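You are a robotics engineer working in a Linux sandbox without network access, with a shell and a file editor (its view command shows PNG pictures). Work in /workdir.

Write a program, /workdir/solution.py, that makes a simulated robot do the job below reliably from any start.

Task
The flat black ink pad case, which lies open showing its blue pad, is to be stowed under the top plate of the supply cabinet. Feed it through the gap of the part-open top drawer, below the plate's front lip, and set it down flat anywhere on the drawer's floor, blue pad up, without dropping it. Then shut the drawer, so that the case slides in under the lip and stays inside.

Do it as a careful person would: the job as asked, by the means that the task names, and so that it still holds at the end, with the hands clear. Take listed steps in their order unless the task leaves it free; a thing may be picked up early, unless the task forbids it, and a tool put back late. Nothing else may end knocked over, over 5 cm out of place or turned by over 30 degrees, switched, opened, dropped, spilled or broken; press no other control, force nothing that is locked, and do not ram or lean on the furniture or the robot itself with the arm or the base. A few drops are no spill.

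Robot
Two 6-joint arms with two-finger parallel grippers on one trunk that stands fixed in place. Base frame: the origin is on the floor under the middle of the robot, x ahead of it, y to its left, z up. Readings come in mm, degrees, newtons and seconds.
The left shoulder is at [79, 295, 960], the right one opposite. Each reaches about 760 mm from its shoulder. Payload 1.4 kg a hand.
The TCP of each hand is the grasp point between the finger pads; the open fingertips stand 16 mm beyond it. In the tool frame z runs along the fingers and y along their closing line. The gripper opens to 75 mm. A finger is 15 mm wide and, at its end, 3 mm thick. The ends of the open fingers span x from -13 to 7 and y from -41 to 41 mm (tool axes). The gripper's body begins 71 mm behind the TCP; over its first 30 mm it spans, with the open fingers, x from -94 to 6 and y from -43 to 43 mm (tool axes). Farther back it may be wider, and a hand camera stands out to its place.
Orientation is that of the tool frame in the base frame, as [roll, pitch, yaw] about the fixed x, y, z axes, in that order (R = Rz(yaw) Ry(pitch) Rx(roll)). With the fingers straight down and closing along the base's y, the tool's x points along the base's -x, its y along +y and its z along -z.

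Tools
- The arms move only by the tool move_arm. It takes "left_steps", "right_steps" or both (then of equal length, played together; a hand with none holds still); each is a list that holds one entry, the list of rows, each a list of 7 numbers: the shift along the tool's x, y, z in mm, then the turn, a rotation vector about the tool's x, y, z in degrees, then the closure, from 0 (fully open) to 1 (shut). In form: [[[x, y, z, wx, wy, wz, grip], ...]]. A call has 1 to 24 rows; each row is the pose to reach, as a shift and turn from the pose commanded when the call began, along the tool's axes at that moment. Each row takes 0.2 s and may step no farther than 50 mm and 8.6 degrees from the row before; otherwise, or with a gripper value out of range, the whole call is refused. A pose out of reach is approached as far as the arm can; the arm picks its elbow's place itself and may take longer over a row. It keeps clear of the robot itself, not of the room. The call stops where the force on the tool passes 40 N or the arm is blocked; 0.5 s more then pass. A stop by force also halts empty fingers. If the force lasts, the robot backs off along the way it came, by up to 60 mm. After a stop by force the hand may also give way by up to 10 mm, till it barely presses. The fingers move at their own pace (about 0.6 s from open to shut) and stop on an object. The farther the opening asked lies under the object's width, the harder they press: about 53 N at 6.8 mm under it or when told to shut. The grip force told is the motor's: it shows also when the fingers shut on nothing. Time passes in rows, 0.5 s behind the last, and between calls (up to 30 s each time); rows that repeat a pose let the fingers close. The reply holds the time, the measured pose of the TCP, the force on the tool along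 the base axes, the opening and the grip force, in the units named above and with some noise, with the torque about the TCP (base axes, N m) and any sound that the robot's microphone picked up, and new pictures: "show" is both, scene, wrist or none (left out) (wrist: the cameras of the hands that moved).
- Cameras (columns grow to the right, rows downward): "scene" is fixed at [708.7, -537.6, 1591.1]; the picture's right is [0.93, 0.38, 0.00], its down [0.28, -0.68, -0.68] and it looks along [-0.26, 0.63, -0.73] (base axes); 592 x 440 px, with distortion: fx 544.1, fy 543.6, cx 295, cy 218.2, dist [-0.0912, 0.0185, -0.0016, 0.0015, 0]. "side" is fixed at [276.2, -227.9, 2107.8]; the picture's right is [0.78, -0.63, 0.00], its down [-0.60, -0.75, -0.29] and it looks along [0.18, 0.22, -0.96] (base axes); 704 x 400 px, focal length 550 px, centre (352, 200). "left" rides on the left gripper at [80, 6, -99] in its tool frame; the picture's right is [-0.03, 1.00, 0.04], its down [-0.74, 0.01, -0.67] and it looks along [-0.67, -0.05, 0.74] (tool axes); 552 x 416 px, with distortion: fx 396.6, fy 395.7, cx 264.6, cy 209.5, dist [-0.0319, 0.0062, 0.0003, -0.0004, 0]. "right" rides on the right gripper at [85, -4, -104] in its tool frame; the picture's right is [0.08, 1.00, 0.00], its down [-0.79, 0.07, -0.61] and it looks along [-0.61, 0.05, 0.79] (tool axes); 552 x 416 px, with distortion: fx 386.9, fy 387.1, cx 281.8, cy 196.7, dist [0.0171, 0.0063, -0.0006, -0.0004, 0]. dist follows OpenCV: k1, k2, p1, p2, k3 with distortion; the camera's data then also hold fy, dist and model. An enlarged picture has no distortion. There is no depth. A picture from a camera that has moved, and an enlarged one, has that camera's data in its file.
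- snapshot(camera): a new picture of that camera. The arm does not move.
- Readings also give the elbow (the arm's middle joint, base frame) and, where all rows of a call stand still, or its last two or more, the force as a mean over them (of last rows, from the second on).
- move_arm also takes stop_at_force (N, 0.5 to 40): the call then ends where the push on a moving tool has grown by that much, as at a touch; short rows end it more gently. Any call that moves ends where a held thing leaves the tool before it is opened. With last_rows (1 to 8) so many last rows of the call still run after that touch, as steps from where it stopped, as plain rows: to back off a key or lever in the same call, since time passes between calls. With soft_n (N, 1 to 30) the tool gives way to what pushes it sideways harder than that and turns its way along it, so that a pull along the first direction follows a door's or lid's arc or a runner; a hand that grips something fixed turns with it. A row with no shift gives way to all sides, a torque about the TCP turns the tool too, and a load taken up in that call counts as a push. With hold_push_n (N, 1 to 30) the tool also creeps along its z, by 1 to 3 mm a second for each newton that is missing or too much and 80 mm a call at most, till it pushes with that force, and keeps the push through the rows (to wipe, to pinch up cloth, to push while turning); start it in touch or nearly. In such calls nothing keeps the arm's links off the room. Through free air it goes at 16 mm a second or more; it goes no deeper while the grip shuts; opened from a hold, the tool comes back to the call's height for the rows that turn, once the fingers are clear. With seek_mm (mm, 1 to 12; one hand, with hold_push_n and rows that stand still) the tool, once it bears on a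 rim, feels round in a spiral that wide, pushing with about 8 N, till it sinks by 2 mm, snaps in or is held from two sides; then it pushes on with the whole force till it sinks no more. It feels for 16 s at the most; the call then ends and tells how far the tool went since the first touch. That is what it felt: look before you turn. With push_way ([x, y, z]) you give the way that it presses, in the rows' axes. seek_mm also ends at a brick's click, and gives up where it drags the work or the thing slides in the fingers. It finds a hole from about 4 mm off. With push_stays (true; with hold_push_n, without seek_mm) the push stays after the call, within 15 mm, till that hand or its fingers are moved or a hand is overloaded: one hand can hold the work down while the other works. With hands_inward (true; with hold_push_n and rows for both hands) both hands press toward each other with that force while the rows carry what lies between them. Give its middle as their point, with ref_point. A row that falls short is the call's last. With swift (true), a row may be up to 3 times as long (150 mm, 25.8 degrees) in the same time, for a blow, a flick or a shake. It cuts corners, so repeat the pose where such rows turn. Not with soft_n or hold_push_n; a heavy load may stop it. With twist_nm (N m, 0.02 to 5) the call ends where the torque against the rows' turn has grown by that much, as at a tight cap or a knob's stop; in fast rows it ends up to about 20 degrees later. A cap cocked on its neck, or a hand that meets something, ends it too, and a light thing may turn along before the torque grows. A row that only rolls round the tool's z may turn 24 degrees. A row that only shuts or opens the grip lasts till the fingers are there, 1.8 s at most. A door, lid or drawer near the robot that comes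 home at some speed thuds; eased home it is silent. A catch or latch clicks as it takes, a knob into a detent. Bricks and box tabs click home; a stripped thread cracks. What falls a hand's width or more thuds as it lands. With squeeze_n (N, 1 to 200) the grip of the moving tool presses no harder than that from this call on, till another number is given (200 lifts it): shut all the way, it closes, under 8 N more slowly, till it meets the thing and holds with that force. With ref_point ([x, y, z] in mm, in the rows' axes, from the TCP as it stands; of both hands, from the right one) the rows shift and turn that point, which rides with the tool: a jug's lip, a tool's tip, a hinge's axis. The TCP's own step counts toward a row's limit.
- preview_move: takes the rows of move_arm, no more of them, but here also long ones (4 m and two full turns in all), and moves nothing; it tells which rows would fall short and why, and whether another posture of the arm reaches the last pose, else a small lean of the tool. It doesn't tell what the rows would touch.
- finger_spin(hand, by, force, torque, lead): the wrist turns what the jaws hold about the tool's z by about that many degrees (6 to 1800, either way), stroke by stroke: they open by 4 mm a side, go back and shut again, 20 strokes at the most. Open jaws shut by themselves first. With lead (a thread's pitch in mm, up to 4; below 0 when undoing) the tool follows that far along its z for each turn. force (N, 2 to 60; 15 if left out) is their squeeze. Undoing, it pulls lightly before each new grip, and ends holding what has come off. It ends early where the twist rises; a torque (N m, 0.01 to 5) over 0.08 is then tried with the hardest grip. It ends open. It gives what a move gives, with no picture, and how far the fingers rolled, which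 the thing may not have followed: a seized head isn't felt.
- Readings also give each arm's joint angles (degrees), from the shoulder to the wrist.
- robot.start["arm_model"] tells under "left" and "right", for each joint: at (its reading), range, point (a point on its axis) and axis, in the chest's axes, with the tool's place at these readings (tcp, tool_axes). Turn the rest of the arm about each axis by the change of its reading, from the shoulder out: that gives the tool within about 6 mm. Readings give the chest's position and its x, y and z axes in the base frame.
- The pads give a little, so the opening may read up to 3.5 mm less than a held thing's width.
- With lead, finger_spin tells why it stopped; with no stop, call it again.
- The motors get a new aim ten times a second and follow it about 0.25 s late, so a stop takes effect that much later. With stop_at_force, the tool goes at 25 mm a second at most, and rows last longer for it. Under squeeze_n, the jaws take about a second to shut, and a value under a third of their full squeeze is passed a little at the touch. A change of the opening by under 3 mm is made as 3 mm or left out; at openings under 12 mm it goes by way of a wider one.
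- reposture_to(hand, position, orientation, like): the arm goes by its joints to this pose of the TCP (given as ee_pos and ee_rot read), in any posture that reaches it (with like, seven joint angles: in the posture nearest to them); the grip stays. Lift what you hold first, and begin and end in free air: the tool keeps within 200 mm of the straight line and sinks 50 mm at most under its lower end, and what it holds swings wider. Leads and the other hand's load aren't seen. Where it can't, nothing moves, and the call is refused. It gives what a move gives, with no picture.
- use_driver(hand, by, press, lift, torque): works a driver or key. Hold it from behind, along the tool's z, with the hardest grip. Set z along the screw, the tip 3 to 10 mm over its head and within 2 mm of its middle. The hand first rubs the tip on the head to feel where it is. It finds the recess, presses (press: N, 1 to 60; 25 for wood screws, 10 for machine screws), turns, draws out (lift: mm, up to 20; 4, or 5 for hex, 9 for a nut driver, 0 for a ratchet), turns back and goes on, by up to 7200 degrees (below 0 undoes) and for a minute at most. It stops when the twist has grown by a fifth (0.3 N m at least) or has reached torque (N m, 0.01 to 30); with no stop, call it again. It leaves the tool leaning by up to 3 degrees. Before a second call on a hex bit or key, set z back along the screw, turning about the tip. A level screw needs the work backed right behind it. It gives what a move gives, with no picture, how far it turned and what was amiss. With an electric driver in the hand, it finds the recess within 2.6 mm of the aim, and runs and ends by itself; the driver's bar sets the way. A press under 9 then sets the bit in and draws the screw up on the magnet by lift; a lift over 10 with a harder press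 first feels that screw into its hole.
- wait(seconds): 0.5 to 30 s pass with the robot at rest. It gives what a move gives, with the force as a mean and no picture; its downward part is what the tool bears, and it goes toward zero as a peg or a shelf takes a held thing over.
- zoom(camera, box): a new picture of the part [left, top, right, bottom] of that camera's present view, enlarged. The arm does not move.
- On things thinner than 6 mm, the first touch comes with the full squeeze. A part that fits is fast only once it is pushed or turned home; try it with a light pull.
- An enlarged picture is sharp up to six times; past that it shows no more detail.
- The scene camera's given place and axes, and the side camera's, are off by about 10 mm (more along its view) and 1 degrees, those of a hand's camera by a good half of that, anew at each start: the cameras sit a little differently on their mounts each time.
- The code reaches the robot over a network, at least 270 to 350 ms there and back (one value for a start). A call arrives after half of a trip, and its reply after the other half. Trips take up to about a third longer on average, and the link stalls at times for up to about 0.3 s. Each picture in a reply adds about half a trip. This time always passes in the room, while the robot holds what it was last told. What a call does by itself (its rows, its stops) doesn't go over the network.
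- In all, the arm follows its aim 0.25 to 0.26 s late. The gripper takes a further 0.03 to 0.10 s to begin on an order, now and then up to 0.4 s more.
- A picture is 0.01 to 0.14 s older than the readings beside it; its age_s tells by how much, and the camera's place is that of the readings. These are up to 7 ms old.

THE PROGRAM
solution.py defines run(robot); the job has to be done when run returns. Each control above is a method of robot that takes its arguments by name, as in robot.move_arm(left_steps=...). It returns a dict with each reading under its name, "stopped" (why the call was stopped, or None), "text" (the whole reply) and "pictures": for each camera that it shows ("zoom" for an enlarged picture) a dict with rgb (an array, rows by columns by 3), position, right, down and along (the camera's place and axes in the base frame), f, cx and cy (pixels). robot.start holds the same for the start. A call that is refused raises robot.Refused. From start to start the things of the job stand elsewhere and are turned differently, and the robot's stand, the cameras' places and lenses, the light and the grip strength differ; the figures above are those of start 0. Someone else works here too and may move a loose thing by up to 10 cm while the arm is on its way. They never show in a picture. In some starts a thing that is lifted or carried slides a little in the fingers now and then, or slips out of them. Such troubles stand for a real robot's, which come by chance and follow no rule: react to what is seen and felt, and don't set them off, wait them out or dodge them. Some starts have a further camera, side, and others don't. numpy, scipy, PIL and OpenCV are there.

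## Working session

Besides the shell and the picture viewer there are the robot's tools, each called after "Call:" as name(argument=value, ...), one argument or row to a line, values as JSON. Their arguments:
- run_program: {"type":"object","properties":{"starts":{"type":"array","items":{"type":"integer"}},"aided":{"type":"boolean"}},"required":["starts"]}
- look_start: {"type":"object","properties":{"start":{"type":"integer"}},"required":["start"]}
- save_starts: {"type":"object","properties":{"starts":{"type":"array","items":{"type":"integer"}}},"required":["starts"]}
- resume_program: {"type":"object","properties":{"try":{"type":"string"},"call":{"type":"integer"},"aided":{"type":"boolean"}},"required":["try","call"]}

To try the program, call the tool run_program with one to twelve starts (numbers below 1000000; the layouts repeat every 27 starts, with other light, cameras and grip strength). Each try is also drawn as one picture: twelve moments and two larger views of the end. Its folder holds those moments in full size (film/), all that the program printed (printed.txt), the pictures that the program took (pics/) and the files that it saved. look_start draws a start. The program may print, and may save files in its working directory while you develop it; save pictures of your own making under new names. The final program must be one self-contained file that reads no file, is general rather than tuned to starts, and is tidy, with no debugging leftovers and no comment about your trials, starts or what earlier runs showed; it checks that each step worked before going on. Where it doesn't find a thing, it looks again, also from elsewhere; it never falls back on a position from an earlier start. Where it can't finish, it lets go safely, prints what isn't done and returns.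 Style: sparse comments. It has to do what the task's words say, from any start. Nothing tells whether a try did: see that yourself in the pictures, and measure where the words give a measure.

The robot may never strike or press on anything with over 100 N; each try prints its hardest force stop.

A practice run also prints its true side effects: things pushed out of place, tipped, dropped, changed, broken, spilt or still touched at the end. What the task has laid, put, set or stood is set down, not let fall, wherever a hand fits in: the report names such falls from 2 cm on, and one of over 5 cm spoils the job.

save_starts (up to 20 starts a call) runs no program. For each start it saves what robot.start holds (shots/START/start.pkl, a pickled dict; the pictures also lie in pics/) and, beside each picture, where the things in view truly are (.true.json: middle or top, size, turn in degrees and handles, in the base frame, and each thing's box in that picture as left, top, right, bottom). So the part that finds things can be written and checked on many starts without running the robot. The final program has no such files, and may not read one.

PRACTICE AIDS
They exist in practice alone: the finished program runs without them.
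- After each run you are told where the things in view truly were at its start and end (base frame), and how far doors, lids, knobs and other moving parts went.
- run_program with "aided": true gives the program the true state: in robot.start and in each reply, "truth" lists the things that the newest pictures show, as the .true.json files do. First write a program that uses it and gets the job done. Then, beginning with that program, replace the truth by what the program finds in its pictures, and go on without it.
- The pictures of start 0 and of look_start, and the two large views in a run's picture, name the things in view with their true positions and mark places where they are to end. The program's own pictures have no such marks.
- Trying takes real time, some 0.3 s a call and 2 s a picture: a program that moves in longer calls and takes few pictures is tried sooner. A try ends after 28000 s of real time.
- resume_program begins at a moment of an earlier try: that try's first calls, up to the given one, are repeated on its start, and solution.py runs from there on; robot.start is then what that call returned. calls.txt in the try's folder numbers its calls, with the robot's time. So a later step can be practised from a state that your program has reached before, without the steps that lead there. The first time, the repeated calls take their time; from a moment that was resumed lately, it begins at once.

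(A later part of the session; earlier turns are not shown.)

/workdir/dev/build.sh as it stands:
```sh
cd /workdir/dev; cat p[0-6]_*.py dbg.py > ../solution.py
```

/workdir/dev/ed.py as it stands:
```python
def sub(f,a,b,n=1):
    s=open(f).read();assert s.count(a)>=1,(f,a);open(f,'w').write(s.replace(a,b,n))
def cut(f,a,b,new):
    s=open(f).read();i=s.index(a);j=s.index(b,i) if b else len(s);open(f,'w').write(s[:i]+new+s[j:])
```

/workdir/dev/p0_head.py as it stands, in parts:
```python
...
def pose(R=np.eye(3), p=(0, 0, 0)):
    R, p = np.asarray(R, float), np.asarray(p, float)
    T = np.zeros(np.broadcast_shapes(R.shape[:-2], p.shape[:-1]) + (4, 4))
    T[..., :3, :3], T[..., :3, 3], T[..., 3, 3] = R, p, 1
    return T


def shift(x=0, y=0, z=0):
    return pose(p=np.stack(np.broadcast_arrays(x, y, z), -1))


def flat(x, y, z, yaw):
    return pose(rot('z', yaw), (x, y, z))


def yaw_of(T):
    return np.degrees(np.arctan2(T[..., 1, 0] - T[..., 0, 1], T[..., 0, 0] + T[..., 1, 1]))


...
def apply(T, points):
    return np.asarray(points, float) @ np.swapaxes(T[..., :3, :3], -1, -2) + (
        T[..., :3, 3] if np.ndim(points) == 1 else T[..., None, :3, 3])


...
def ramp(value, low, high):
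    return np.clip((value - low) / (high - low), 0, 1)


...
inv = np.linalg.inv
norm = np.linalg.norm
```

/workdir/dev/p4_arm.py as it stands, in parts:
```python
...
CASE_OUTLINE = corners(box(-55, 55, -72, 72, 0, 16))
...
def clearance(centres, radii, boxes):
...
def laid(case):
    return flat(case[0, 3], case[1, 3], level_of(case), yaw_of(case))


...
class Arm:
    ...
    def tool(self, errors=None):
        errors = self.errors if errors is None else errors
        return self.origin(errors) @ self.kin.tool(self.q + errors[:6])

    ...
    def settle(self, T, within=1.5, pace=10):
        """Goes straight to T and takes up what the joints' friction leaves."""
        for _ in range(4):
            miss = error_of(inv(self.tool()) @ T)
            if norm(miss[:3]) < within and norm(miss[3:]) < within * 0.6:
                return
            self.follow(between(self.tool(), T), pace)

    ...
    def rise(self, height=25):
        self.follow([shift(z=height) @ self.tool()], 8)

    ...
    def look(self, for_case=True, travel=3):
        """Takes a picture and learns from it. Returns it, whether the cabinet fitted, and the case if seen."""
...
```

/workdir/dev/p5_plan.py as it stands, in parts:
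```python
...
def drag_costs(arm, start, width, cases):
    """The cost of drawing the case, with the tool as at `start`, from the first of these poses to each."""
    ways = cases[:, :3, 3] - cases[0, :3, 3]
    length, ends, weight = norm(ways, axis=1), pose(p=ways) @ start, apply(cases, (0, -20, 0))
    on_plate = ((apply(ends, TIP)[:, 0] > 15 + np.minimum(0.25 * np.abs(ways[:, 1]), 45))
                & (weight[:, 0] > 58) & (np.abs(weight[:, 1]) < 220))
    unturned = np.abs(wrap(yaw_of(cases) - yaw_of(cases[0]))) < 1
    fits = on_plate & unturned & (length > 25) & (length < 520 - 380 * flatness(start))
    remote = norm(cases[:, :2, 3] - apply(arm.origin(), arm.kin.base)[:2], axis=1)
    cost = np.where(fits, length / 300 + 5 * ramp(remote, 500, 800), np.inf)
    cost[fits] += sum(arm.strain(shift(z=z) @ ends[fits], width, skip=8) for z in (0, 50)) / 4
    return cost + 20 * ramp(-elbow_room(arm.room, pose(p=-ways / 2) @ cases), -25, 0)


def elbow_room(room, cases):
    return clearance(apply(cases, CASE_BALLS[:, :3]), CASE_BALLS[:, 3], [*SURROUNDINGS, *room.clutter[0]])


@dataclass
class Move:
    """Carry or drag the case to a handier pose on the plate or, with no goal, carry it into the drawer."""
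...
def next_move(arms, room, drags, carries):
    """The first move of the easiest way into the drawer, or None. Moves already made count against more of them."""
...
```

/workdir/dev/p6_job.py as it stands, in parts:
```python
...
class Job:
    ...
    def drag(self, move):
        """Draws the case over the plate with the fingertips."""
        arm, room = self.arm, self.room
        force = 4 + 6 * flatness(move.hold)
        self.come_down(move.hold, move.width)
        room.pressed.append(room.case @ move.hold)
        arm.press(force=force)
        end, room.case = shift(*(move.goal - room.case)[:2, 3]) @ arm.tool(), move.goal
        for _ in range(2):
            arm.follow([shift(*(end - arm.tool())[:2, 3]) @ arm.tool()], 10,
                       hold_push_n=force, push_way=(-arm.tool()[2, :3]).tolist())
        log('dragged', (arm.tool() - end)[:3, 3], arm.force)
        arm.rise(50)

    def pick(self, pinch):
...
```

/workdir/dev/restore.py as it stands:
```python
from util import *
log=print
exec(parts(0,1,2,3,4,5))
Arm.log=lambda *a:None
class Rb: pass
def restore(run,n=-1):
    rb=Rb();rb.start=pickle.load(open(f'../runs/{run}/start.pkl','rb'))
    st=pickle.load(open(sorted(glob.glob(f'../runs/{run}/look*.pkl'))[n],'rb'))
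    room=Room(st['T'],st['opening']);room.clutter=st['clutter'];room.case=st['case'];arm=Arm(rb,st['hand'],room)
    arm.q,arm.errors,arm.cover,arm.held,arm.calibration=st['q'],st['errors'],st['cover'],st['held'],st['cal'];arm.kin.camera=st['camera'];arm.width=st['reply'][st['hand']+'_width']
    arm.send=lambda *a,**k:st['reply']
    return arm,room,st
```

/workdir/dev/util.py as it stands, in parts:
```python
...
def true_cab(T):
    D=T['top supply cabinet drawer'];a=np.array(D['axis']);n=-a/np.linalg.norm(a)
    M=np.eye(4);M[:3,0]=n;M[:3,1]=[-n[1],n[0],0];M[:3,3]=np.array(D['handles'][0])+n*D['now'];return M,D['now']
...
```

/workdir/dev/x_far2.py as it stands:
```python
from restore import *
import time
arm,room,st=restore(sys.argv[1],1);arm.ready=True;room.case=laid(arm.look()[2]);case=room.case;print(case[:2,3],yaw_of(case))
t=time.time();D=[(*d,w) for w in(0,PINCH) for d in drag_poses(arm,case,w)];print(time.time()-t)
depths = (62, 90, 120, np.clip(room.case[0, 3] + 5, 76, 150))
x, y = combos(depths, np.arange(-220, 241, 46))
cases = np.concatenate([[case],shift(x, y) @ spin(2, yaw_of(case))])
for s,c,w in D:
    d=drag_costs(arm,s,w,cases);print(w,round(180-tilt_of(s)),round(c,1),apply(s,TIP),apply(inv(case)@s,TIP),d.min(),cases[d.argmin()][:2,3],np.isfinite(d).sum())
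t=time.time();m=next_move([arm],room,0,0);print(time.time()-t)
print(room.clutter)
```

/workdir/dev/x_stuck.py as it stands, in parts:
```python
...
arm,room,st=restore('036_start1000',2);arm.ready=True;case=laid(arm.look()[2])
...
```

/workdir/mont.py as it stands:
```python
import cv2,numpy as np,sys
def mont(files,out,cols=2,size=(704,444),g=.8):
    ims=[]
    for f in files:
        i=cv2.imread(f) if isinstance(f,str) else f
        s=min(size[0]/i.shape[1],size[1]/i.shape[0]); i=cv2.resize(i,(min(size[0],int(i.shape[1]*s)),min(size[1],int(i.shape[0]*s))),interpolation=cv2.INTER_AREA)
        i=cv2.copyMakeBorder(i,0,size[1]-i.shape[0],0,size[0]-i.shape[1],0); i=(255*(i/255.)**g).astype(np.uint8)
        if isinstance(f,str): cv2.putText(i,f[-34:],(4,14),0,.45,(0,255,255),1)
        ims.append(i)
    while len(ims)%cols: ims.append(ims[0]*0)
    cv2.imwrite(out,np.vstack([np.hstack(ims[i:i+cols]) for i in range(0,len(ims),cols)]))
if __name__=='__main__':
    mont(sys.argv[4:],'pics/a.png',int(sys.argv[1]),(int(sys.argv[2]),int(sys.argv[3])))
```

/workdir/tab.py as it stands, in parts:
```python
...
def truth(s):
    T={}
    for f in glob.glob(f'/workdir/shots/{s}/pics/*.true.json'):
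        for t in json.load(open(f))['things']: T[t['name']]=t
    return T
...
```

```bash
cd /workdir/dev && cat > /tmp/e.py <<'E'
from ed import *
sub('p6_job.py','        arm.rise(50)\n','        arm.settle(shift(z=45) @ arm.tool(), 12)\n')
E
PYTHONPATH=. python3 /tmp/e.py; sh build.sh; sed -n '/    def drag/,/    def pick/p' p6_job.py
```

```text
    def drag(self, move):
        """Draws the case over the plate with the fingertips."""
        arm, room = self.arm, self.room
        force = 4 + 6 * flatness(move.hold)
        self.come_down(move.hold, move.width)
        room.pressed.append(room.case @ move.hold)
        arm.press(force=force)
        end, room.case = shift(*(move.goal - room.case)[:2, 3]) @ arm.tool(), move.goal
        for _ in range(2):
            arm.follow([shift(*(end - arm.tool())[:2, 3]) @ arm.tool()], 10,
                       hold_push_n=force, push_way=(-arm.tool()[2, :3]).tolist())
        log('dragged', (arm.tool() - end)[:3, 3], arm.force)
        arm.settle(shift(z=45) @ arm.tool(), 12)

    def pick(self, pinch):
```

Call:
run_program(
  starts=[2003,600013,63,86,1000,38,21,40,89],
)

```text
start 2003: the program ran to its end; ended at 246 s after 115 calls; force stops 0; side effects: stamp was pushed out of place; picture: runs/038_start2003/film.png
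truly, at the start (base frame, mm): ink pad middle [764.0, -730.0, 901.0], turned 132.0 degrees; top supply cabinet drawer inside top [523.0, -689.0, 755.0], turned 176.0 degrees; top supply cabinet drawer middle [528.0, -623.0, 774.0], slid to 214.2 (shut 0.0, open 475.0)
truly, at the end (base frame, mm): ink pad middle [449.0, -794.0, 763.0], turned 87.0 degrees; top supply cabinet drawer middle [511.0, -836.0, 774.0], slid to -0.0 (shut 0.0, open 475.0); wrapped notebook pack middle [350.0, 678.0, 936.0], turned -1.0 degrees; packing carton middle [659.0, 614.0, 1032.0], turned -94.0 degrees
truly, parts that move: top supply cabinet drawer slides from 0 (shut) to 475 (open) mm: 214.2 at the start, -0 to 214.2 on the way, -0 at the end; second supply cabinet drawer slides from 0 (shut) to 475 (open) mm: 0 at the start, 0 to 0 on the way, 0 at the end; third supply cabinet drawer slides from 0 (shut) to 475 (open) mm: 0 at the start, 0 to 0 on the way, 0 at the end
Trying again: the case is not seen where it was.

start 600013: the program ran to its end; ended at 215 s after 103 calls; force stops 0; side effects: none; picture: runs/038_start600013/film.png
truly, at the start (base frame, mm): ink pad middle [836.0, -100.0, 913.0], turned 30.0 degrees; top supply cabinet drawer inside top [758.0, -278.0, 767.0], turned -132.0 degrees; top supply cabinet drawer middle [709.0, -233.0, 785.0], slid to 154.9 (shut 0.0, open 475.0)
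truly, at the end (base frame, mm): ink pad middle [760.0, -308.0, 775.0], turned 145.0 degrees; top supply cabinet drawer middle [824.0, -337.0, 785.0], slid to -0.0 (shut 0.0, open 475.0)
truly, parts that move: top supply cabinet drawer slides from 0 (shut) to 475 (open) mm: 154.9 at the start, 0 to 154.9 on the way, -0 at the end; second supply cabinet drawer slides from 0 (shut) to 475 (open) mm: 0 at the start, 0 to 0 on the way, 0 at the end; third supply cabinet drawer slides from 0 (shut) to 475 (open) mm: 0 at the start, 0 to 0 on the way, 0 at the end

start 63: the program ran to its end; ended at 226 s after 104 calls; force stops 0; side effects: none; picture: runs/038_start63/film.png
truly, at the start (base frame, mm): ink pad middle [856.0, -133.0, 902.0], turned -1.0 degrees; top supply cabinet drawer middle [697.0, -259.0, 775.0], slid to 155.9 (shut 0.0, open 475.0)
truly, at the end (base frame, mm): ink pad middle [745.0, -368.0, 764.0], turned 52.0 degrees; top supply cabinet drawer middle [805.0, -372.0, 775.0], slid to -0.0 (shut 0.0, open 475.0); wall-side short flap middle [-28.0, 552.0, 1240.0], turned to 100.0 degrees (shut 0.0, open 100.0)
truly, parts that move: top supply cabinet drawer slides from 0 (shut) to 475 (open) mm: 155.9 at the start, 0 to 155.9 on the way, -0 at the end; wall-side short flap turns from 0 (shut) to 100 (open) degrees: 100 at the start, 100 to 100 on the way, 100 at the end; second supply cabinet drawer slides from 0 (shut) to 475 (open) mm: 0 at the start, 0 to 0 on the way, 0 at the end; third supply cabinet drawer slides from 0 (shut) to 475 (open) mm: 0 at the start, 0 to 0 on the way, 0 at the end

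start 86: the program ran to its end; ended at 336 s after 152 calls; force stops 0; side effects: none; picture: runs/038_start86/film.png
truly, at the start (base frame, mm): ink pad middle [711.0, -776.0, 913.0], turned 132.0 degrees; top supply cabinet drawer inside top [469.0, -729.0, 768.0], turned 176.0 degrees; top supply cabinet drawer middle [474.0, -663.0, 786.0], slid to 220.2 (shut 0.0, open 475.0)
truly, at the end (base frame, mm): ink pad middle [409.0, -846.0, 776.0], turned 86.0 degrees; top supply cabinet drawer middle [458.0, -882.0, 786.0], slid to -0.0 (shut 0.0, open 475.0); wrapped notebook pack middle [297.0, 632.0, 948.0], turned -1.0 degrees; wall-side short flap middle [589.0, 355.0, 1251.0], turned to 100.0 degrees (shut 0.0, open 100.0); packing carton middle [605.0, 568.0, 1044.0], turned -94.0 degrees
truly, parts that move: top supply cabinet drawer slides from 0 (shut) to 475 (open) mm: 220.2 at the start, 0 to 220.2 on the way, -0 at the end; wall-side short flap turns from 0 (shut) to 100 (open) degrees: 100 at the start, 100 to 100 on the way, 100 at the end; second supply cabinet drawer slides from 0 (shut) to 475 (open) mm: 0 at the start, 0 to 0 on the way, 0 at the end; third supply cabinet drawer slides from 0 (shut) to 475 (open) mm: 0 at the start, 0 to 0 on the way, 0 at the end
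Trying again: the case is not seen where it was.
Trying again: the case is not seen where it was.

start 1000: the program ran to its end; ended at 253 s after 120 calls; force stops 0; side effects: none; picture: runs/038_start1000/film.png
truly, at the start (base frame, mm): ink pad middle [900.0, 362.0, 915.0], turned -139.0 degrees; top supply cabinet drawer inside top [703.0, 188.0, 769.0], turned -132.0 degrees; top supply cabinet drawer middle [654.0, 233.0, 788.0], slid to 213.6 (shut 0.0, open 475.0)
truly, at the end (base frame, mm): ink pad middle [696.0, 8.0, 777.0], turned 160.0 degrees; top supply cabinet drawer middle [813.0, 90.0, 788.0], slid to -0.0 (shut 0.0, open 475.0); wrapped notebook pack middle [422.0, -500.0, 1080.0], turned -130.0 degrees; wrapped notebook pack middle [354.0, -573.0, 1080.0], turned -135.0 degrees
truly, parts that move: top supply cabinet drawer slides from 0 (shut) to 475 (open) mm: 213.6 at the start, 0 to 213.6 on the way, -0 at the end; second supply cabinet drawer slides from 0 (shut) to 475 (open) mm: 0 at the start, 0 to 0 on the way, 0 at the end; third supply cabinet drawer slides from 0 (shut) to 475 (open) mm: 0 at the start, 0 to 0 on the way, 0 at the end
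Trying again: the case is not seen where it was.

start 38: the program ran to its end; ended at 229 s after 105 calls; force stops 0; side effects: none; picture: runs/038_start38/film.png
truly, at the start (base frame, mm): ink pad middle [821.0, -455.0, 903.0], turned 11.0 degrees; top supply cabinet drawer inside top [648.0, -463.0, 757.0], turned -177.0 degrees; top supply cabinet drawer middle [644.0, -397.0, 776.0], slid to 206.2 (shut 0.0, open 475.0); rubber stamp middle [661.0, -630.0, 934.0], turned -87.0 degrees
truly, at the end (base frame, mm): ink pad middle [601.0, -562.0, 765.0], turned 93.0 degrees; top supply cabinet drawer middle [656.0, -603.0, 776.0], slid to -0.0 (shut 0.0, open 475.0); rubber stamp middle [661.0, -630.0, 934.0], turned -87.0 degrees
truly, parts that move: top supply cabinet drawer slides from 0 (shut) to 475 (open) mm: 206.2 at the start, 0 to 206.2 on the way, -0 at the end; second supply cabinet drawer slides from 0 (shut) to 475 (open) mm: 0 at the start, 0 to 0 on the way, 0 at the end; third supply cabinet drawer slides from 0 (shut) to 475 (open) mm: 0 at the start, 0 to 0 on the way, 0 at the end

start 21: the program ran to its end; ended at 179 s after 84 calls; force stops 0; side effects: none; picture: runs/038_start21/film.png
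truly, at the start (base frame, mm): ink pad middle [795.0, -443.0, 911.0], turned 33.0 degrees; top supply cabinet drawer middle [574.0, -369.0, 784.0], slid to 211.6 (shut 0.0, open 475.0); notebook cover middle [404.0, -465.0, 629.0], turned to -0.0 degrees (shut 0.0, open 185.0); sample notebook middle [403.0, -463.0, 625.0], turned -80.0 degrees; rubber stamp middle [579.0, -608.0, 942.0], turned -90.0 degrees
truly, at the end (base frame, mm): ink pad middle [525.0, -540.0, 773.0], turned 91.0 degrees; top supply cabinet drawer middle [575.0, -580.0, 784.0], slid to -0.0 (shut 0.0, open 475.0); rubber stamp middle [579.0, -608.0, 942.0], turned -90.0 degrees
truly, parts that move: top supply cabinet drawer slides from 0 (shut) to 475 (open) mm: 211.6 at the start, 0 to 211.6 on the way, -0 at the end; notebook cover turns from 0 (shut) to 185 (open) degrees: -0 at the start, -0 to -0 on the way, -0 at the end; second supply cabinet drawer slides from 0 (shut) to 475 (open) mm: 0 at the start, 0 to 0 on the way, 0 at the end; third supply cabinet drawer slides from 0 (shut) to 475 (open) mm: 0 at the start, 0 to 0 on the way, 0 at the end

start 40: the program ran to its end; ended at 245 s after 119 calls; force stops 0; side effects: none; picture: runs/038_start40/film.png
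truly, at the start (base frame, mm): ink pad middle [640.0, 735.0, 904.0], turned -6.0 degrees; top supply cabinet drawer inside top [663.0, 553.0, 758.0], turned -84.0 degrees; top supply cabinet drawer middle [598.0, 546.0, 777.0], slid to 185.0 (shut 0.0, open 475.0)
truly, at the end (base frame, mm): ink pad middle [759.0, 505.0, 766.0], turned 90.0 degrees; top supply cabinet drawer middle [781.0, 566.0, 777.0], slid to -0.0 (shut 0.0, open 475.0)
truly, parts that move: top supply cabinet drawer slides from 0 (shut) to 475 (open) mm: 185 at the start, 0 to 185 on the way, -0 at the end; second supply cabinet drawer slides from 0 (shut) to 475 (open) mm: 0 at the start, 0 to 0 on the way, 0 at the end; third supply cabinet drawer slides from 0 (shut) to 475 (open) mm: 0 at the start, 0 to 0 on the way, 0 at the end
Trying again: the case is not seen where it was.

start 89: the program ran to its end; ended at 257 s after 123 calls; force stops 0; side effects: none; picture: runs/038_start89/film.png
truly, at the start (base frame, mm): ink pad middle [685.0, -679.0, 900.0], turned -8.0 degrees; top supply cabinet drawer middle [507.0, -638.0, 773.0], slid to 185.0 (shut 0.0, open 475.0)
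truly, at the end (base frame, mm): ink pad middle [527.0, -775.0, 763.0], turned 88.0 degrees; top supply cabinet drawer middle [504.0, -823.0, 773.0], slid to -0.0 (shut 0.0, open 475.0); packing carton middle [566.0, 634.0, 1031.0], turned -91.0 degrees
truly, parts that move: top supply cabinet drawer slides from 0 (shut) to 475 (open) mm: 185 at the start, 0 to 185 on the way, -0 at the end; second supply cabinet drawer slides from 0 (shut) to 475 (open) mm: 0 at the start, 0 to 0 on the way, 0 at the end; third supply cabinet drawer slides from 0 (shut) to 475 (open) mm: 0 at the start, 0 to 0 on the way, 0 at the end
Trying again: the case is not seen where it was.
```

```bash
cd /workdir && for s in 2003 600013 63 86 1000 38 21 40 89; do echo == $s; grep -E "^(plan|seen|dragged|TROUBLE|!!|no view)" runs/038_start$s/log.txt | tr -s ' ' | cut -c1-130; done
```

```text
== 2003
seen [ 93.4 247.4 -0.7] -133.44 tilt 0.2
plan 80 right drag 26.0 [43.5 57. 21.8] 73 (array([ 90., 148.]), -133)
TROUBLE the case is not seen where it was
seen [148.9 190.8 -0.4] -133.74 tilt 0.15
plan 42.9 right drag 26.0 [40.3 66.9 21.3] 67 (array([ 90., -36.]), -134)
dragged [ 5.8 -5.3 4.2] [4.5 6.2 7.7]
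seen [149.3 130.8 -1.3] -141.7 tilt 0.32
seen [144.2 122.8 2.7] -142.1 tilt 0.4
plan 8.8 right drag 0 [32.4 39.2 5.6] 55 (array([ 90., -220.]), -142)
dragged [ 5.1 -5.3 -3.3] [3.2 3. 6. ]
seen [ 88.3 -215.5 0. ] -143.66 tilt 0.28
plan 0.5 right 26.0 [54. 24. 2.] 12 None
seen [ -37. -60.9 -140.7] -178.68 tilt 2.18
== 600013
seen [ 68.5 188.9 -0.5] 71.78 tilt 0.46
plan 31.3 right drag 0 [-44.7 17.1 5.9] 70 (array([ 76., 102.]), 72)
dragged [-7.6 5.6 -1.2] [1. 7.2 5.4]
seen [ 74.4 123.4 -4.9] 77.65 tilt 0.79
plan 14.1 right drag 0 [-29.2 49.9 5.7] 58 (array([ 120., -174.]), 78)
dragged [ 6.4 -3.7 -0.8] [0.5 1.2 6. ]
seen [ 85.6 -116.8 0.4] 125.06 tilt 1.07
plan 3.8 right 26.0 [54. 24. 2.] 41 None
seen [ -4.1 -21.2 -138.9] -171.94 tilt 0.46
== 63
seen [ 81.3 203.5 0.8] 45.91 tilt 0.36
plan 28.1 right drag 0 [-45.1 -68.5 16.8] 67 (array([ 62., -36.]), 46)
dragged [ 0.8 -1.4 4.5] [1.1 6.6 7.4]
seen [ 80. 147.4 -0.2] 44.07 tilt 0.49
seen [ 77.1 142.3 1.4] 44.36 tilt 0.04
plan 14.4 right drag 0 [-47.6 33.6 5.7] 58 (array([ 120., -174.]), 44)
dragged [ 12.2 -27.4 -6.1] [-2.1 4.6 9.2]
seen [110. -67.6 1.2] 51.27 tilt 0.22
plan 4.1 right 26.0 [ 0. 70.5 2. ] 41 None
seen [ 11.2 -37.2 -139.8] 97.83 tilt 1.19
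== 86
seen [ 93.9 247.2 -0. ] -133.58 tilt 0.31
plan 41.5 right drag 26.0 [42.4 39.4 21.6] 70 (array([90., 56.]), -134)
TROUBLE the case is not seen where it was
seen [ 94.4 247.1 0.2] -133.97 tilt 0.29
plan 42.3 right drag 26.0 [42.4 39.3 21.6] 70 (array([90., 56.]), -134)
dragged [ 1.4 -0.9 4.4] [2.5 7. 6.8]
seen [ 94.9 247.4 -1.3] -134.35 tilt 0.41
seen [ 95.7 245.6 -1.1] -133.25 tilt 0.15
plan 47.2 right drag 26.0 [40.9 49.1 21.6] 70 (array([90., 56.]), -133)
dragged [1.2 0.4 6.1] [0.8 8.4 7.4]
seen [104.6 228.9 -9.2] -132.62 tilt 1.3
seen [ 92.8 205.2 1.1] -132.19 tilt 0.64
plan 16.8 right drag 0 [46.5 39.2 5.7] 58 (array([ 90., -220.]), -132)
TROUBLE the case is not seen where it was
seen [ 94.9 208.8 0.5] -132.09 tilt 0.29
plan 17.5 right drag 0 [46.5 39.2 5.7] 58 (array([ 90., -220.]), -132)
dragged [ 5.5 -3.3 -10.7] [4.5 6.2 4.6]
seen [103.6 39.2 0.9] -132.25 tilt 0.07
plan 15.0 right drag 0 [32.9 33.4 5.2] 40 (array([ 90., -220.]), -132)
dragged [ 2.2 -3.6 -1.5] [3.7 2.4 5.3]
seen [ 110.3 -215.8 0.5] -161.54 tilt 0.43
plan 1.2 right 26.0 [54. 24. 2.] 21 None
seen [ -38.5 -42.4 -141.2] -179.41 tilt 1.97
== 1000
seen [101.7 262.4 0.7] -97.84 tilt 0.14
plan 80 left drag 0 [ 43. -66.9 16.9] 76 (array([106.7, 194. ]), -98)
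TROUBLE the case is not seen where it was
seen [ 74.4 217.9 0.6] -97.0 tilt 0.25
plan 26.1 left drag 0 [ 43. -16. 16.8] 67 (array([ 90., -36.]), -97)
dragged [ 6. -9. 3.5] [3. 7.1 7.8]
seen [ 78.6 132.1 -1.4] -95.5 tilt 0.39
seen [ 70.5 123.8 3.6] -95.18 tilt 0.79
plan 13.9 left drag 0 [27.1 25. 5.6] 55 (array([ 90., -174.]), -95)
dragged [ 3.4 -6.1 2.2] [6.9 2.3 7.6]
seen [ 89.3 -174.1 -0.9] -94.11 tilt 0.67
plan 3.3 left 26.0 [54. 24. 2.] 41 None
seen [ -32.6 -139. -138.1] -158.7 tilt 1.07
== 38
seen [ 79.2 177.3 -1. ] 97.08 tilt 0.41
plan 7.0 right drag 0 [-28.7 49.6 5.7] 61 (array([ 120., -220.]), 97)
dragged [ 0.9 -9.8 -8.9] [2.4 5.2 0.8]
seen [ 65.1 97.9 -10.7] 123.44 tilt 2.9
seen [61.8 63.3 3.5] 120.49 tilt 0.96
plan 4.2 right 26.0 [-54. 24. 2.] 50 (array([ 62., -128.]), 120)
seen [ 62.7 -124.1 -2. ] 119.09 tilt 1.26
plan 0.5 right 26.0 [54. 24. 2.] 21 None
seen [ -39.9 -53.6 -138.4] 179.91 tilt 1.11
== 21
seen [ 82.1 222.9 -0.2] 122.57 tilt 0.72
plan 5.0 right drag 0 [-35.6 40.6 5.6] 52 (array([ 87.1, -82. ]), 123)
dragged [ 3.1 -3.7 -4.3] [0.6 4. 6.3]
seen [ 87.3 -75.2 -1.2] 131.61 tilt 1.57
plan 0.5 right 26.0 [54. 24. 2.] 21 None
seen [ -42.1 -52.7 -138. ] -179.87 tilt 0.95
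== 40
seen [ 94.6 185.9 0. ] -12.08 tilt 0.15
plan 12.0 left drag 0 [-35.9 32.1 5.7] 58 (array([ 90., -174.]), -12)
TROUBLE the case is not seen where it was
seen [94.3 96.8 1. ] -17.67 tilt 0.87
plan 13.0 left drag 0 [-35.3 32.7 5.5] 48 (array([ 90., -128.]), -18)
dragged [ 2.7 -6.6 -0.8] [5.7 2.3 5.5]
seen [ 94. -132.2 -0.3] -18.03 tilt 0.59
plan 6.5 left 26.0 [-28. 70.5 2. ] 50 (array([ 62., -128.]), 22)
seen [ 70.5 -124.2 -1.7] 24.73 tilt 0.63
plan 2.1 left 26.0 [ 0. 70.5 2. ] 36 None
seen [ 3.3 -57.7 -140.3] 83.23 tilt 0.81
== 89
seen [ 71.5 182.4 -0.4] 82.58 tilt 0.53
plan 5.7 right drag 0 [-29.4 50. 5.6] 52 (array([ 120., -174.]), 83)
TROUBLE the case is not seen where it was
seen [101.2 219.7 1.9] 82.18 tilt 0.46
plan 9.8 right drag 0 [-43.5 32.6 5.7] 58 (array([ 106.2, -174. ]), 82)
dragged [ 5.6 -6.2 -5.2] [6. 4.6 6.1]
seen [99.7 81.1 2.6] 88.2 tilt 0.43
plan 5.2 right 26.0 [-54. 48. 2.] 60 (array([ 90., -174.]), 88)
seen [ 75.9 -166.4 -3.1] 88.1 tilt 1.21
plan 0.5 right 26.0 [54. 24. 2.] 21 None
seen [ -19.7 27. -141.6] 179.9 tilt 2.05
```

```bash
cd /workdir && python3 mont.py 4 368 277 runs/038_start2003/look0[3-9].jpg runs/038_start2003/look10.jpg; cd dev; python3 - <<'E'
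from restore import *
arm,room,st=restore('038_start2003',7)
print(np.array(room.clutter[0]))
A=flat(144,123,0,-142)
for t in np.linspace(0,1,9):print(t,elbow_room(room,(shift(t*(90-144),t*(-220-123))@A)[None]))
for s in range(27):
    Tr=truth(s);M,o=true_cab(Tr);M=M@shift(26,0,101.3)
    if 'rubber stamp' in Tr:print(s,apply(inv(M),np.array(Tr['rubber stamp']['centre'])),Tr['rubber stamp'].get('size'),round(Tr['rubber stamp']['yaw']-yaw_of(M)))
E
```

```text
[[[210  -6   0]
  [330  98  27]]

 [[210  18   0]
  [306  98  50]]

 [[214  42   0]
  [282  98  75]]

 [[214  66   0]
  [258  98 100]]]
0.0 [-2.8]
0.125 [-5.]
0.25 [-5.]
0.375 [12.7]
0.5 [44.5]
0.625 [73.2]
0.75 [104.9]
0.875 [136.6]
1.0 [170.6]
12 [245.  162.1  38.7] [62.0, 30.0, 78.0] 0
20 [245.9  -8.2  38.7] [62.0, 30.0, 78.0] 0
21 [246.4   2.2  38.7] [62.0, 30.0, 78.0] -1
23 [245.8 -12.8  38.7] [62.0, 30.0, 78.0] 0
```

View /workdir/pics/a.png

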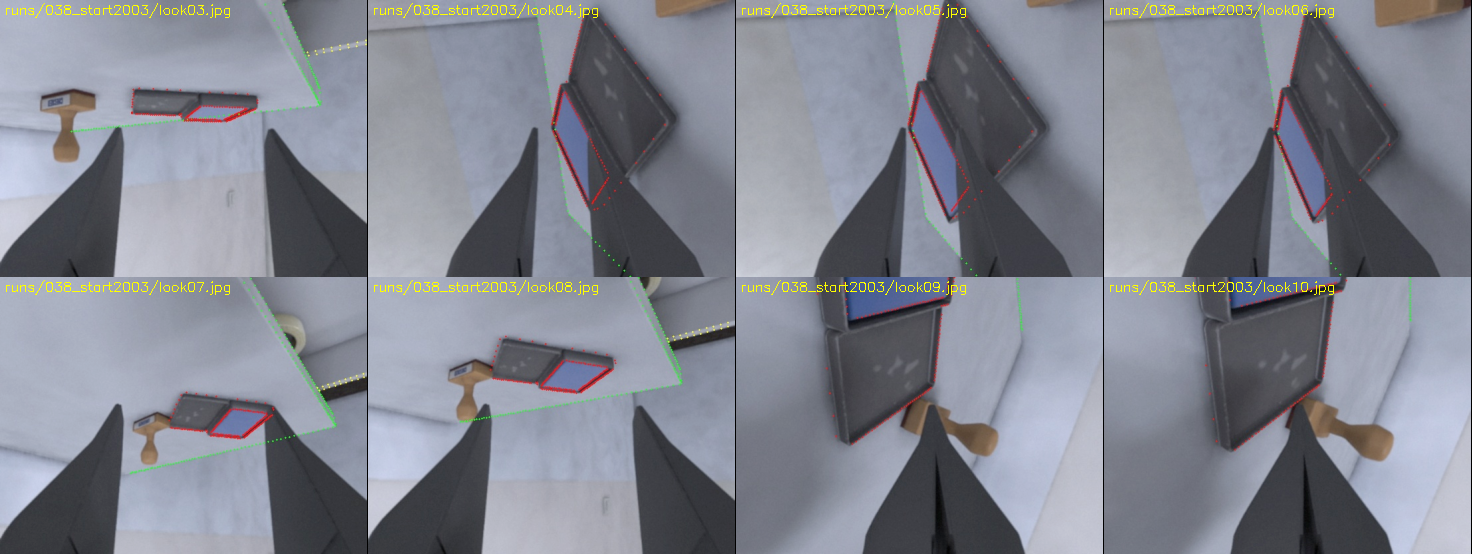

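```bash
cd /workdir/dev && cat > /tmp/e.py <<'E'
from ed import *
sub('p5_plan.py','''    return cost + 20 * ramp(-elbow_room(arm.room, pose(p=-ways / 2) @ cases), -25, 0)
''','''    cost[fits] += crowding(arm.room, ways[fits])
    return cost
''')
sub('p5_plan.py','''@dataclass
class Move:''','''def crowding(room, ways):
    """The cost of coming near other things as the case slides, and perhaps swings round, along each way."""
    steps = ways[:, None] * np.linspace(0.05, 1, 20)[:, None]
    cases, now = pose(p=steps) @ room.case, elbow_room(room, room.case)
    gaps = elbow_room(room, cases)
    lack = np.maximum(np.minimum(now + 0.5 * norm(steps, axis=2), 25) - gaps, 0).max(1)
    swing = clearance(cases[..., :3, 3], norm(CASE_OUTLINE[0]), room.clutter[0])
    return np.where(gaps.min(1) >= min(now, 3), 1.5 * lack + 3 * ramp(-swing, -15, 10), np.inf)


@dataclass
class Move:''')
E
PYTHONPATH=. python3 /tmp/e.py; sh build.sh; python3 - <<'E'
from restore import *
for n in (3,8):
    arm,room,st=restore('038_start2003',n);arm.ready=True;room.case=laid(arm.look()[2]);print(room.case[:2,3],elbow_room(room,room.case));next_move([arm],room,0,0)
    room.clutter[0]=[];next_move([arm],room,0,0)
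print(crowding(room,np.zeros((0,3))))
E
for r in 035_start2003 031_start600013 032_start86 032_start1000 032_start63; do python3 x_far2.py $r | grep '^plan'; done; python3 t_plan.py "range(100)" 11
```

```text
   case 1.0 0.95 [116, 139]
[148.9 190.8] 35.296905517578125
plan 60.3 right drag 26.0 [42.3 39.4 21.6] 70 (array([90., 56.]), -134)
plan 24.2 right drag 26.0 [40.3 66.9 21.3] 67 (array([120., -82.]), -134)
   case 1.34 0.78 [125, 39, -75]
[144.2 122.8] -3.021331787109375
plan 80 right drag 0 [32.4 39.2  5.6] 55 (array([ 90., 148.]), -142)
plan 5.8 right drag 0 [32.4 39.2  5.6] 55 (array([  90., -220.]), -142)
[]
plan 80 right drag 26.0 [43.5 57.  21.8] 73 (array([ 90., 148.]), -134)
plan 31.1 right drag 0 [-44.7  17.2   5.9] 70 (array([ 76., 102.]), 72)
plan 40.8 right drag 26.0 [42.4 39.3 21.6] 70 (array([90., 56.]), -134)
plan 80 left drag 0 [ 43.  -66.9  16.9] 76 (array([107., 194.]), -98)
plan 28.3 right drag 0 [-45.1 -68.5  16.8] 67 (array([ 62., -36.]), 46)
18 yaw48 o185 d622 t2 11.3 left drag 0 [-26.5  26.3   5.3] 40 (array([90., 56.]), -122)
19 yaw3 o175 d684 t2 13.1 right  26.0 [-54.  24.   2.] 60 (array([62., 10.]), 112)
37 yaw46 o153 d635 t3 12.3 left  26.0 [54. 24.  2.] 60 (array([ 90., 240.]), 170)
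39 yaw-47 o164 d910 t0 80
40 yaw6 o185 d725 t1 12.6 left drag 0 [-35.4  32.5   5.7] 58 (array([  90., -174.]), -12)
63 yaw-46 o156 d813 t1 26.9 right drag 0 [-45.  -68.5  16.8] 64 (array([  62., -128.]), 45)
69 yaw47 o185 d648 t1 16.3 left drag 0 [-26.4  29.4   5.5] 48 (array([ 90., 194.]), -142)
86 yaw-95 o220 d806 t1 25.0 right drag 26.0 [41.7 39.4 21.3] 67 (array([90., 10.]), -133)
94 yaw6 o185 d725 t1 11.7 left drag 0 [-35.4  32.5   5.7] 58 (array([  90., -174.]), -12)
96 yaw47 o172 d648 t2 13.3 left drag 0 [-26.4  29.4   5.5] 48 (array([ 90., 194.]), -142)
[ 1.8  2.7  5.4 10.8] 0
```

Call:
run_program(
  starts=[2003,18,69,96,94,19,37,3001,3002,3003,3004,3005],
)

```text
start 2003: the program ran to its end; ended at 245 s after 120 calls; force stops 0; side effects: none; picture: runs/039_start2003/film.png
truly, at the start (base frame, mm): ink pad middle [764.0, -730.0, 901.0], turned 132.0 degrees; top supply cabinet drawer inside top [523.0, -689.0, 755.0], turned 176.0 degrees; top supply cabinet drawer middle [528.0, -623.0, 774.0], slid to 214.2 (shut 0.0, open 475.0)
truly, at the end (base frame, mm): ink pad middle [451.0, -794.0, 763.0], turned 79.0 degrees; top supply cabinet drawer middle [511.0, -836.0, 774.0], slid to -0.0 (shut 0.0, open 475.0); wrapped notebook pack middle [350.0, 678.0, 936.0], turned -1.0 degrees; packing carton middle [659.0, 614.0, 1032.0], turned -94.0 degrees
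truly, parts that move: top supply cabinet drawer slides from 0 (shut) to 475 (open) mm: 214.2 at the start, 0 to 214.2 on the way, -0 at the end; second supply cabinet drawer slides from 0 (shut) to 475 (open) mm: 0 at the start, 0 to 0 on the way, 0 at the end; third supply cabinet drawer slides from 0 (shut) to 475 (open) mm: 0 at the start, 0 to 0 on the way, 0 at the end
Trying again: the case is not seen where it was.

start 18: the program ran to its end; ended at 204 s after 102 calls; force stops 0; side effects: none; picture: runs/039_start18/film.png
truly, at the start (base frame, mm): ink pad middle [672.0, 190.0, 909.0], turned -74.0 degrees; top supply cabinet drawer inside top [683.0, 165.0, 764.0], turned -42.0 degrees; top supply cabinet drawer middle [639.0, 116.0, 782.0], slid to 185.0 (shut 0.0, open 475.0); roll of clear tape middle [601.0, 295.0, 775.0], turned 71.0 degrees
truly, at the end (base frame, mm): ink pad middle [685.0, 265.0, 772.0], turned -133.0 degrees; top supply cabinet drawer middle [763.0, 253.0, 782.0], slid to -0.0 (shut 0.0, open 475.0)
truly, parts that move: top supply cabinet drawer slides from 0 (shut) to 475 (open) mm: 185 at the start, -0 to 185 on the way, -0 at the end; second supply cabinet drawer slides from 0 (shut) to 475 (open) mm: 0 at the start, 0 to 0 on the way, 0 at the end; notebook cover turns from 0 (shut) to 185 (open) degrees: -0 at the start, -0 to -0 on the way, -0 at the end; third supply cabinet drawer slides from 0 (shut) to 475 (open) mm: 0 at the start, 0 to 0 on the way, 0 at the end

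start 69: the program ran to its end; ended at 171 s after 84 calls; force stops 0; side effects: none; picture: runs/039_start69/film.png
truly, at the start (base frame, mm): ink pad middle [705.0, 241.0, 913.0], turned -95.0 degrees; top supply cabinet drawer inside top [781.0, 148.0, 768.0], turned -43.0 degrees; top supply cabinet drawer middle [736.0, 100.0, 786.0], slid to 185.0 (shut 0.0, open 475.0)
truly, at the end (base frame, mm): ink pad middle [800.0, 220.0, 776.0], turned -134.0 degrees; top supply cabinet drawer middle [863.0, 235.0, 786.0], slid to -0.0 (shut 0.0, open 475.0)
truly, parts that move: top supply cabinet drawer slides from 0 (shut) to 475 (open) mm: 185 at the start, -0 to 185 on the way, -0 at the end; second supply cabinet drawer slides from 0 (shut) to 475 (open) mm: 0 at the start, 0 to 0 on the way, 0 at the end; third supply cabinet drawer slides from 0 (shut) to 475 (open) mm: 0 at the start, 0 to 0 on the way, 0 at the end

start 96: the program ran to its end; ended at 206 s after 98 calls; force stops 0; side effects: none; picture: runs/039_start96/film.png
truly, at the start (base frame, mm): ink pad middle [705.0, 241.0, 912.0], turned -95.0 degrees; top supply cabinet drawer inside top [790.0, 157.0, 766.0], turned -43.0 degrees; top supply cabinet drawer middle [744.0, 109.0, 785.0], slid to 172.4 (shut 0.0, open 475.0)
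truly, at the end (base frame, mm): ink pad middle [822.0, 209.0, 774.0], turned 129.0 degrees; top supply cabinet drawer middle [863.0, 234.0, 785.0], slid to -0.0 (shut 0.0, open 475.0)
truly, parts that move: top supply cabinet drawer slides from 0 (shut) to 475 (open) mm: 172.4 at the start, 0 to 172.4 on the way, -0 at the end; second supply cabinet drawer slides from 0 (shut) to 475 (open) mm: 0 at the start, 0 to 0 on the way, 0 at the end; third supply cabinet drawer slides from 0 (shut) to 475 (open) mm: 0 at the start, 0 to 0 on the way, 0 at the end

start 94: the program ran to its end; ended at 168 s after 78 calls; force stops 0; side effects: none; picture: runs/039_start94/film.png
truly, at the start (base frame, mm): ink pad middle [640.0, 735.0, 903.0], turned -6.0 degrees; top supply cabinet drawer middle [598.0, 546.0, 776.0], slid to 185.0 (shut 0.0, open 475.0)
truly, at the end (base frame, mm): ink pad middle [760.0, 534.0, 766.0], turned 88.0 degrees; top supply cabinet drawer middle [781.0, 566.0, 776.0], slid to -0.0 (shut 0.0, open 475.0)
truly, parts that move: top supply cabinet drawer slides from 0 (shut) to 475 (open) mm: 185 at the start, 0 to 185 on the way, -0 at the end; second supply cabinet drawer slides from 0 (shut) to 475 (open) mm: 0 at the start, 0 to 0 on the way, 0 at the end; third supply cabinet drawer slides from 0 (shut) to 475 (open) mm: 0 at the start, 0 to 0 on the way, 0 at the end

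start 19: the program ran to its end; ended at 261 s after 123 calls; force stops 0; side effects: none; picture: runs/039_start19/film.png
truly, at the start (base frame, mm): ink pad middle [685.0, 21.0, 908.0], turned 75.0 degrees; top supply cabinet drawer inside top [735.0, -161.0, 762.0], turned -87.0 degrees; top supply cabinet drawer middle [669.0, -164.0, 780.0], slid to 175.1 (shut 0.0, open 475.0)
truly, at the end (base frame, mm): ink pad middle [806.0, -193.0, 770.0], turned 168.0 degrees; top supply cabinet drawer middle [844.0, -156.0, 780.0], slid to -0.0 (shut 0.0, open 475.0)
truly, parts that move: top supply cabinet drawer slides from 0 (shut) to 475 (open) mm: 175.1 at the start, 0 to 175.1 on the way, -0 at the end; notebook cover turns from 0 (shut) to 185 (open) degrees: -0 at the start, -0 to -0 on the way, -0 at the end; second supply cabinet drawer slides from 0 (shut) to 475 (open) mm: 0 at the start, 0 to 0 on the way, 0 at the end; notebook cover turns from 0 (shut) to 185 (open) degrees: -0 at the start, -0 to -0 on the way, -0 at the end; notebook cover turns from 0 (shut) to 185 (open) degrees: -0 at the start, -0 to -0 on the way, -0 at the end; third supply cabinet drawer slides from 0 (shut) to 475 (open) mm: 0 at the start, 0 to 0 on the way, 0 at the end

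start 37: the program ran to its end; ended at 173 s after 85 calls; force stops 0; side effects: none; picture: runs/039_start37/film.png
truly, at the start (base frame, mm): ink pad middle [675.0, 140.0, 904.0], turned -84.0 degrees; top supply cabinet drawer inside top [762.0, 120.0, 758.0], turned -44.0 degrees; top supply cabinet drawer middle [716.0, 72.0, 777.0], slid to 152.9 (shut 0.0, open 475.0); roll of clear tape middle [630.0, 220.0, 770.0], turned 86.0 degrees; rubber stamp middle [803.0, 238.0, 935.0], turned 46.0 degrees; pen middle [804.0, 163.0, 763.0], turned 124.0 degrees
truly, at the end (base frame, mm): ink pad middle [779.0, 150.0, 766.0], turned 121.0 degrees; top supply cabinet drawer middle [822.0, 182.0, 777.0], slid to -0.0 (shut 0.0, open 475.0)
truly, parts that move: top supply cabinet drawer slides from 0 (shut) to 475 (open) mm: 152.9 at the start, -0 to 152.9 on the way, -0 at the end; second supply cabinet drawer slides from 0 (shut) to 475 (open) mm: 0 at the start, 0 to 0 on the way, 0 at the end; notebook cover turns from 0 (shut) to 185 (open) degrees: -0 at the start, -0 to -0 on the way, -0 at the end; third supply cabinet drawer slides from 0 (shut) to 475 (open) mm: 0 at the start, 0 to 0 on the way, 0 at the end

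start 3001: the program ran to its end; ended at 153 s after 81 calls; force stops 0; side effects: none; picture: runs/039_start3001/film.png
truly, at the start (base frame, mm): ink pad middle [562.0, 260.0, 915.0], turned 71.0 degrees; top supply cabinet drawer middle [658.0, 141.0, 788.0], slid to 185.0 (shut 0.0, open 475.0); roll of clear tape middle [558.0, 229.0, 781.0], turned 108.0 degrees
truly, at the end (base frame, mm): ink pad middle [787.0, 204.0, 777.0], turned 50.0 degrees; top supply cabinet drawer middle [780.0, 280.0, 788.0], slid to -0.0 (shut 0.0, open 475.0)
truly, parts that move: top supply cabinet drawer slides from 0 (shut) to 475 (open) mm: 185 at the start, -0 to 185 on the way, -0 at the end; second supply cabinet drawer slides from 0 (shut) to 475 (open) mm: 0 at the start, 0 to 0 on the way, 0 at the end; third supply cabinet drawer slides from 0 (shut) to 475 (open) mm: 0 at the start, 0 to 0 on the way, 0 at the end

start 3002: the program ran to its end; ended at 47 s after 17 calls; force stops 0; side effects: none; picture: runs/039_start3002/film.png
truly, at the start (base frame, mm): ink pad middle [764.0, -730.0, 897.0], turned 132.0 degrees; top supply cabinet drawer inside top [520.0, -718.0, 751.0], turned 176.0 degrees; top supply cabinet drawer middle [525.0, -652.0, 770.0], slid to 185.0 (shut 0.0, open 475.0); pen middle [488.0, -754.0, 756.0], turned 36.0 degrees
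truly, at the end (base frame, mm): ink pad middle [764.0, -730.0, 897.0], turned 132.0 degrees; top supply cabinet drawer inside top [520.0, -718.0, 751.0], turned 176.0 degrees; top supply cabinet drawer middle [525.0, -652.0, 770.0], slid to 185.0 (shut 0.0, open 475.0)
truly, parts that move: top supply cabinet drawer slides from 0 (shut) to 475 (open) mm: 185 at the start, 185 to 185 on the way, 185 at the end; second supply cabinet drawer slides from 0 (shut) to 475 (open) mm: 0 at the start, 0 to 0 on the way, 0 at the end
Trying again: no way into the drawer was found.
Trying again: no way into the drawer was found.
The case is not stowed and the drawer is not shut: the arms cannot reach the case and a free place for it.

start 3003: the program ran to its end; ended at 167 s after 78 calls; force stops 0; side effects: none; picture: runs/039_start3003/film.png
truly, at the start (base frame, mm): ink pad middle [454.0, 238.0, 915.0], turned -20.0 degrees; top supply cabinet drawer middle [561.0, 37.0, 788.0], slid to 208.2 (shut 0.0, open 475.0); roll of clear tape middle [469.0, 181.0, 781.0], turned 88.0 degrees; rubber stamp middle [650.0, 273.0, 946.0], turned 48.0 degrees
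truly, at the end (base frame, mm): ink pad middle [654.0, 165.0, 777.0], turned 34.0 degrees; top supply cabinet drawer middle [700.0, 192.0, 788.0], slid to 0.0 (shut 0.0, open 475.0); rubber stamp middle [650.0, 273.0, 946.0], turned 48.0 degrees; roll of clear tape middle [608.0, 337.0, 781.0], turned 88.0 degrees
truly, parts that move: top supply cabinet drawer slides from 0 (shut) to 475 (open) mm: 208.2 at the start, 0 to 208.2 on the way, 0 at the end; second supply cabinet drawer slides from 0 (shut) to 475 (open) mm: 0 at the start, 0 to 0 on the way, 0 at the end; third supply cabinet drawer slides from 0 (shut) to 475 (open) mm: 0 at the start, 0 to 0 on the way, 0 at the end
Trying again: the case is not seen where it was.

start 3004: the program ran to its end; ended at 127 s after 60 calls; force stops 0; side effects: none; picture: runs/039_start3004/film.png
truly, at the start (base frame, mm): ink pad middle [545.0, 387.0, 911.0], turned 66.0 degrees; top supply cabinet drawer inside top [718.0, 262.0, 765.0], turned -39.0 degrees; top supply cabinet drawer middle [676.0, 211.0, 784.0], slid to 200.8 (shut 0.0, open 475.0)
truly, at the end (base frame, mm): ink pad middle [821.0, 299.0, 773.0], turned 52.0 degrees; top supply cabinet drawer middle [803.0, 366.0, 784.0], slid to -0.0 (shut 0.0, open 475.0)
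truly, parts that move: top supply cabinet drawer slides from 0 (shut) to 475 (open) mm: 200.8 at the start, 0 to 200.8 on the way, -0 at the end; second supply cabinet drawer slides from 0 (shut) to 475 (open) mm: 0 at the start, 0 to 0 on the way, 0 at the end; third supply cabinet drawer slides from 0 (shut) to 475 (open) mm: 0 at the start, 0 to 0 on the way, 0 at the end

start 3005: the program ran to its end; ended at 122 s after 62 calls; force stops 0; side effects: none; picture: runs/039_start3005/film.png
truly, at the start (base frame, mm): ink pad middle [464.0, 610.0, 899.0], turned 172.0 degrees; top supply cabinet drawer inside top [643.0, 613.0, 753.0], turned -1.0 degrees; top supply cabinet drawer middle [642.0, 547.0, 772.0], slid to 206.2 (shut 0.0, open 475.0); roll of clear tape middle [478.0, 596.0, 765.0], turned 129.0 degrees; rubber stamp middle [486.0, 783.0, 930.0], turned 89.0 degrees
truly, at the end (base frame, mm): ink pad middle [693.0, 697.0, 761.0], turned 82.0 degrees; top supply cabinet drawer middle [645.0, 753.0, 772.0], slid to -0.0 (shut 0.0, open 475.0); wall-side short flap middle [587.0, -489.0, 1236.0], turned to 100.0 degrees (shut 0.0, open 100.0); packing carton middle [583.0, -704.0, 1030.0], turned 89.0 degrees
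truly, parts that move: top supply cabinet drawer slides from 0 (shut) to 475 (open) mm: 206.2 at the start, -0 to 206.2 on the way, -0 at the end; wall-side short flap turns from 0 (shut) to 100 (open) degrees: 100 at the start, 100 to 100 on the way, 100 at the end; second supply cabinet drawer slides from 0 (shut) to 475 (open) mm: 0 at the start, 0 to 0 on the way, 0 at the end; notebook cover turns from 0 (shut) to 185 (open) degrees: -0 at the start, -0 to -0 on the way, -0 at the end; third supply cabinet drawer slides from 0 (shut) to 475 (open) mm: 0 at the start, 0 to 0 on the way, 0 at the end
```

```bash
cd /workdir && for s in 2003 18 69 96; do echo == $s; grep -E "^(plan|seen|TROUBLE|!!|no view)" runs/039_start$s/log.txt | tr -s ' ' | cut -c1-130; done
```

```text
== 2003
seen [ 93.5 246.8 -0.6] -133.48 tilt 0.25
plan 80 right drag 26.0 [43.5 57. 21.8] 73 (array([ 90., 148.]), -133)
TROUBLE the case is not seen where it was
seen [100.6 178.5 -1.2] -133.94 tilt 0.28
plan 11.2 right drag 0 [47.1 39.2 5.6] 55 (array([ 90., -220.]), -134)
seen [109.9 -35.6 -0.6] -134.28 tilt 0.24
seen [109.3 -36.7 0.6] -134.16 tilt 0.18
plan 4.3 right 26.0 [28. 70.5 2. ] 36 (array([ 90., -128.]), -174)
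seen [ 93.1 -121. -1.1] -173.51 tilt 0.48
plan 0.5 right 26.0 [54. 24. 2.] 21 None
seen [ -37.8 -58.3 -140.8] 173.32 tilt 1.75
== 18
seen [109.2 25.5 0.6] -121.54 tilt 0.75
plan 9.0 left drag 0 [-26.6 26.2 5.3] 40 (array([90., 56.]), -122)
seen [98.7 41.7 -0.6] -117.36 tilt 1.05
plan 4.2 left 26.0 [-54. 24. 2.] 41 (array([ 90., 240.]), -117)
seen [ 88.9 233. -5.7] -117.8 tilt 0.85
plan 0.4 left 26.0 [54. 24. 2.] 21 None
seen [ -15.9 65.3 -138.8] 178.89 tilt 0.7
== 69
seen [113.8 116.7 0.7] -141.12 tilt 0.22
plan 15.0 left drag 0 [-26.4 29.4 5.5] 48 (array([ 90., 194.]), -141)
seen [ 84.3 192.2 1.5] -128.21 tilt 1.1
plan 4.6 left 26.0 [54. 24. 2.] 41 None
seen [ -25.7 37.7 -137.8] 179.23 tilt 2.0
== 96
seen [113.5 128.4 1.7] -141.36 tilt 0.48
plan 12.5 left drag 0 [-5.6 29.4 5.5] 48 (array([ 90., 194.]), -141)
seen [ 89.4 184.7 -0.6] -140.48 tilt 0.31
plan 7.1 left 26.0 [54. 24. 2.] 41 (array([ 90., 240.]), 160)
seen [ 93. 236. -0.5] 159.83 tilt 0.22
plan 3.4 left 26.0 [28. 70.5 2. ] 36 None
seen [ -7. 16. -136.6] 82.54 tilt 0.19
```

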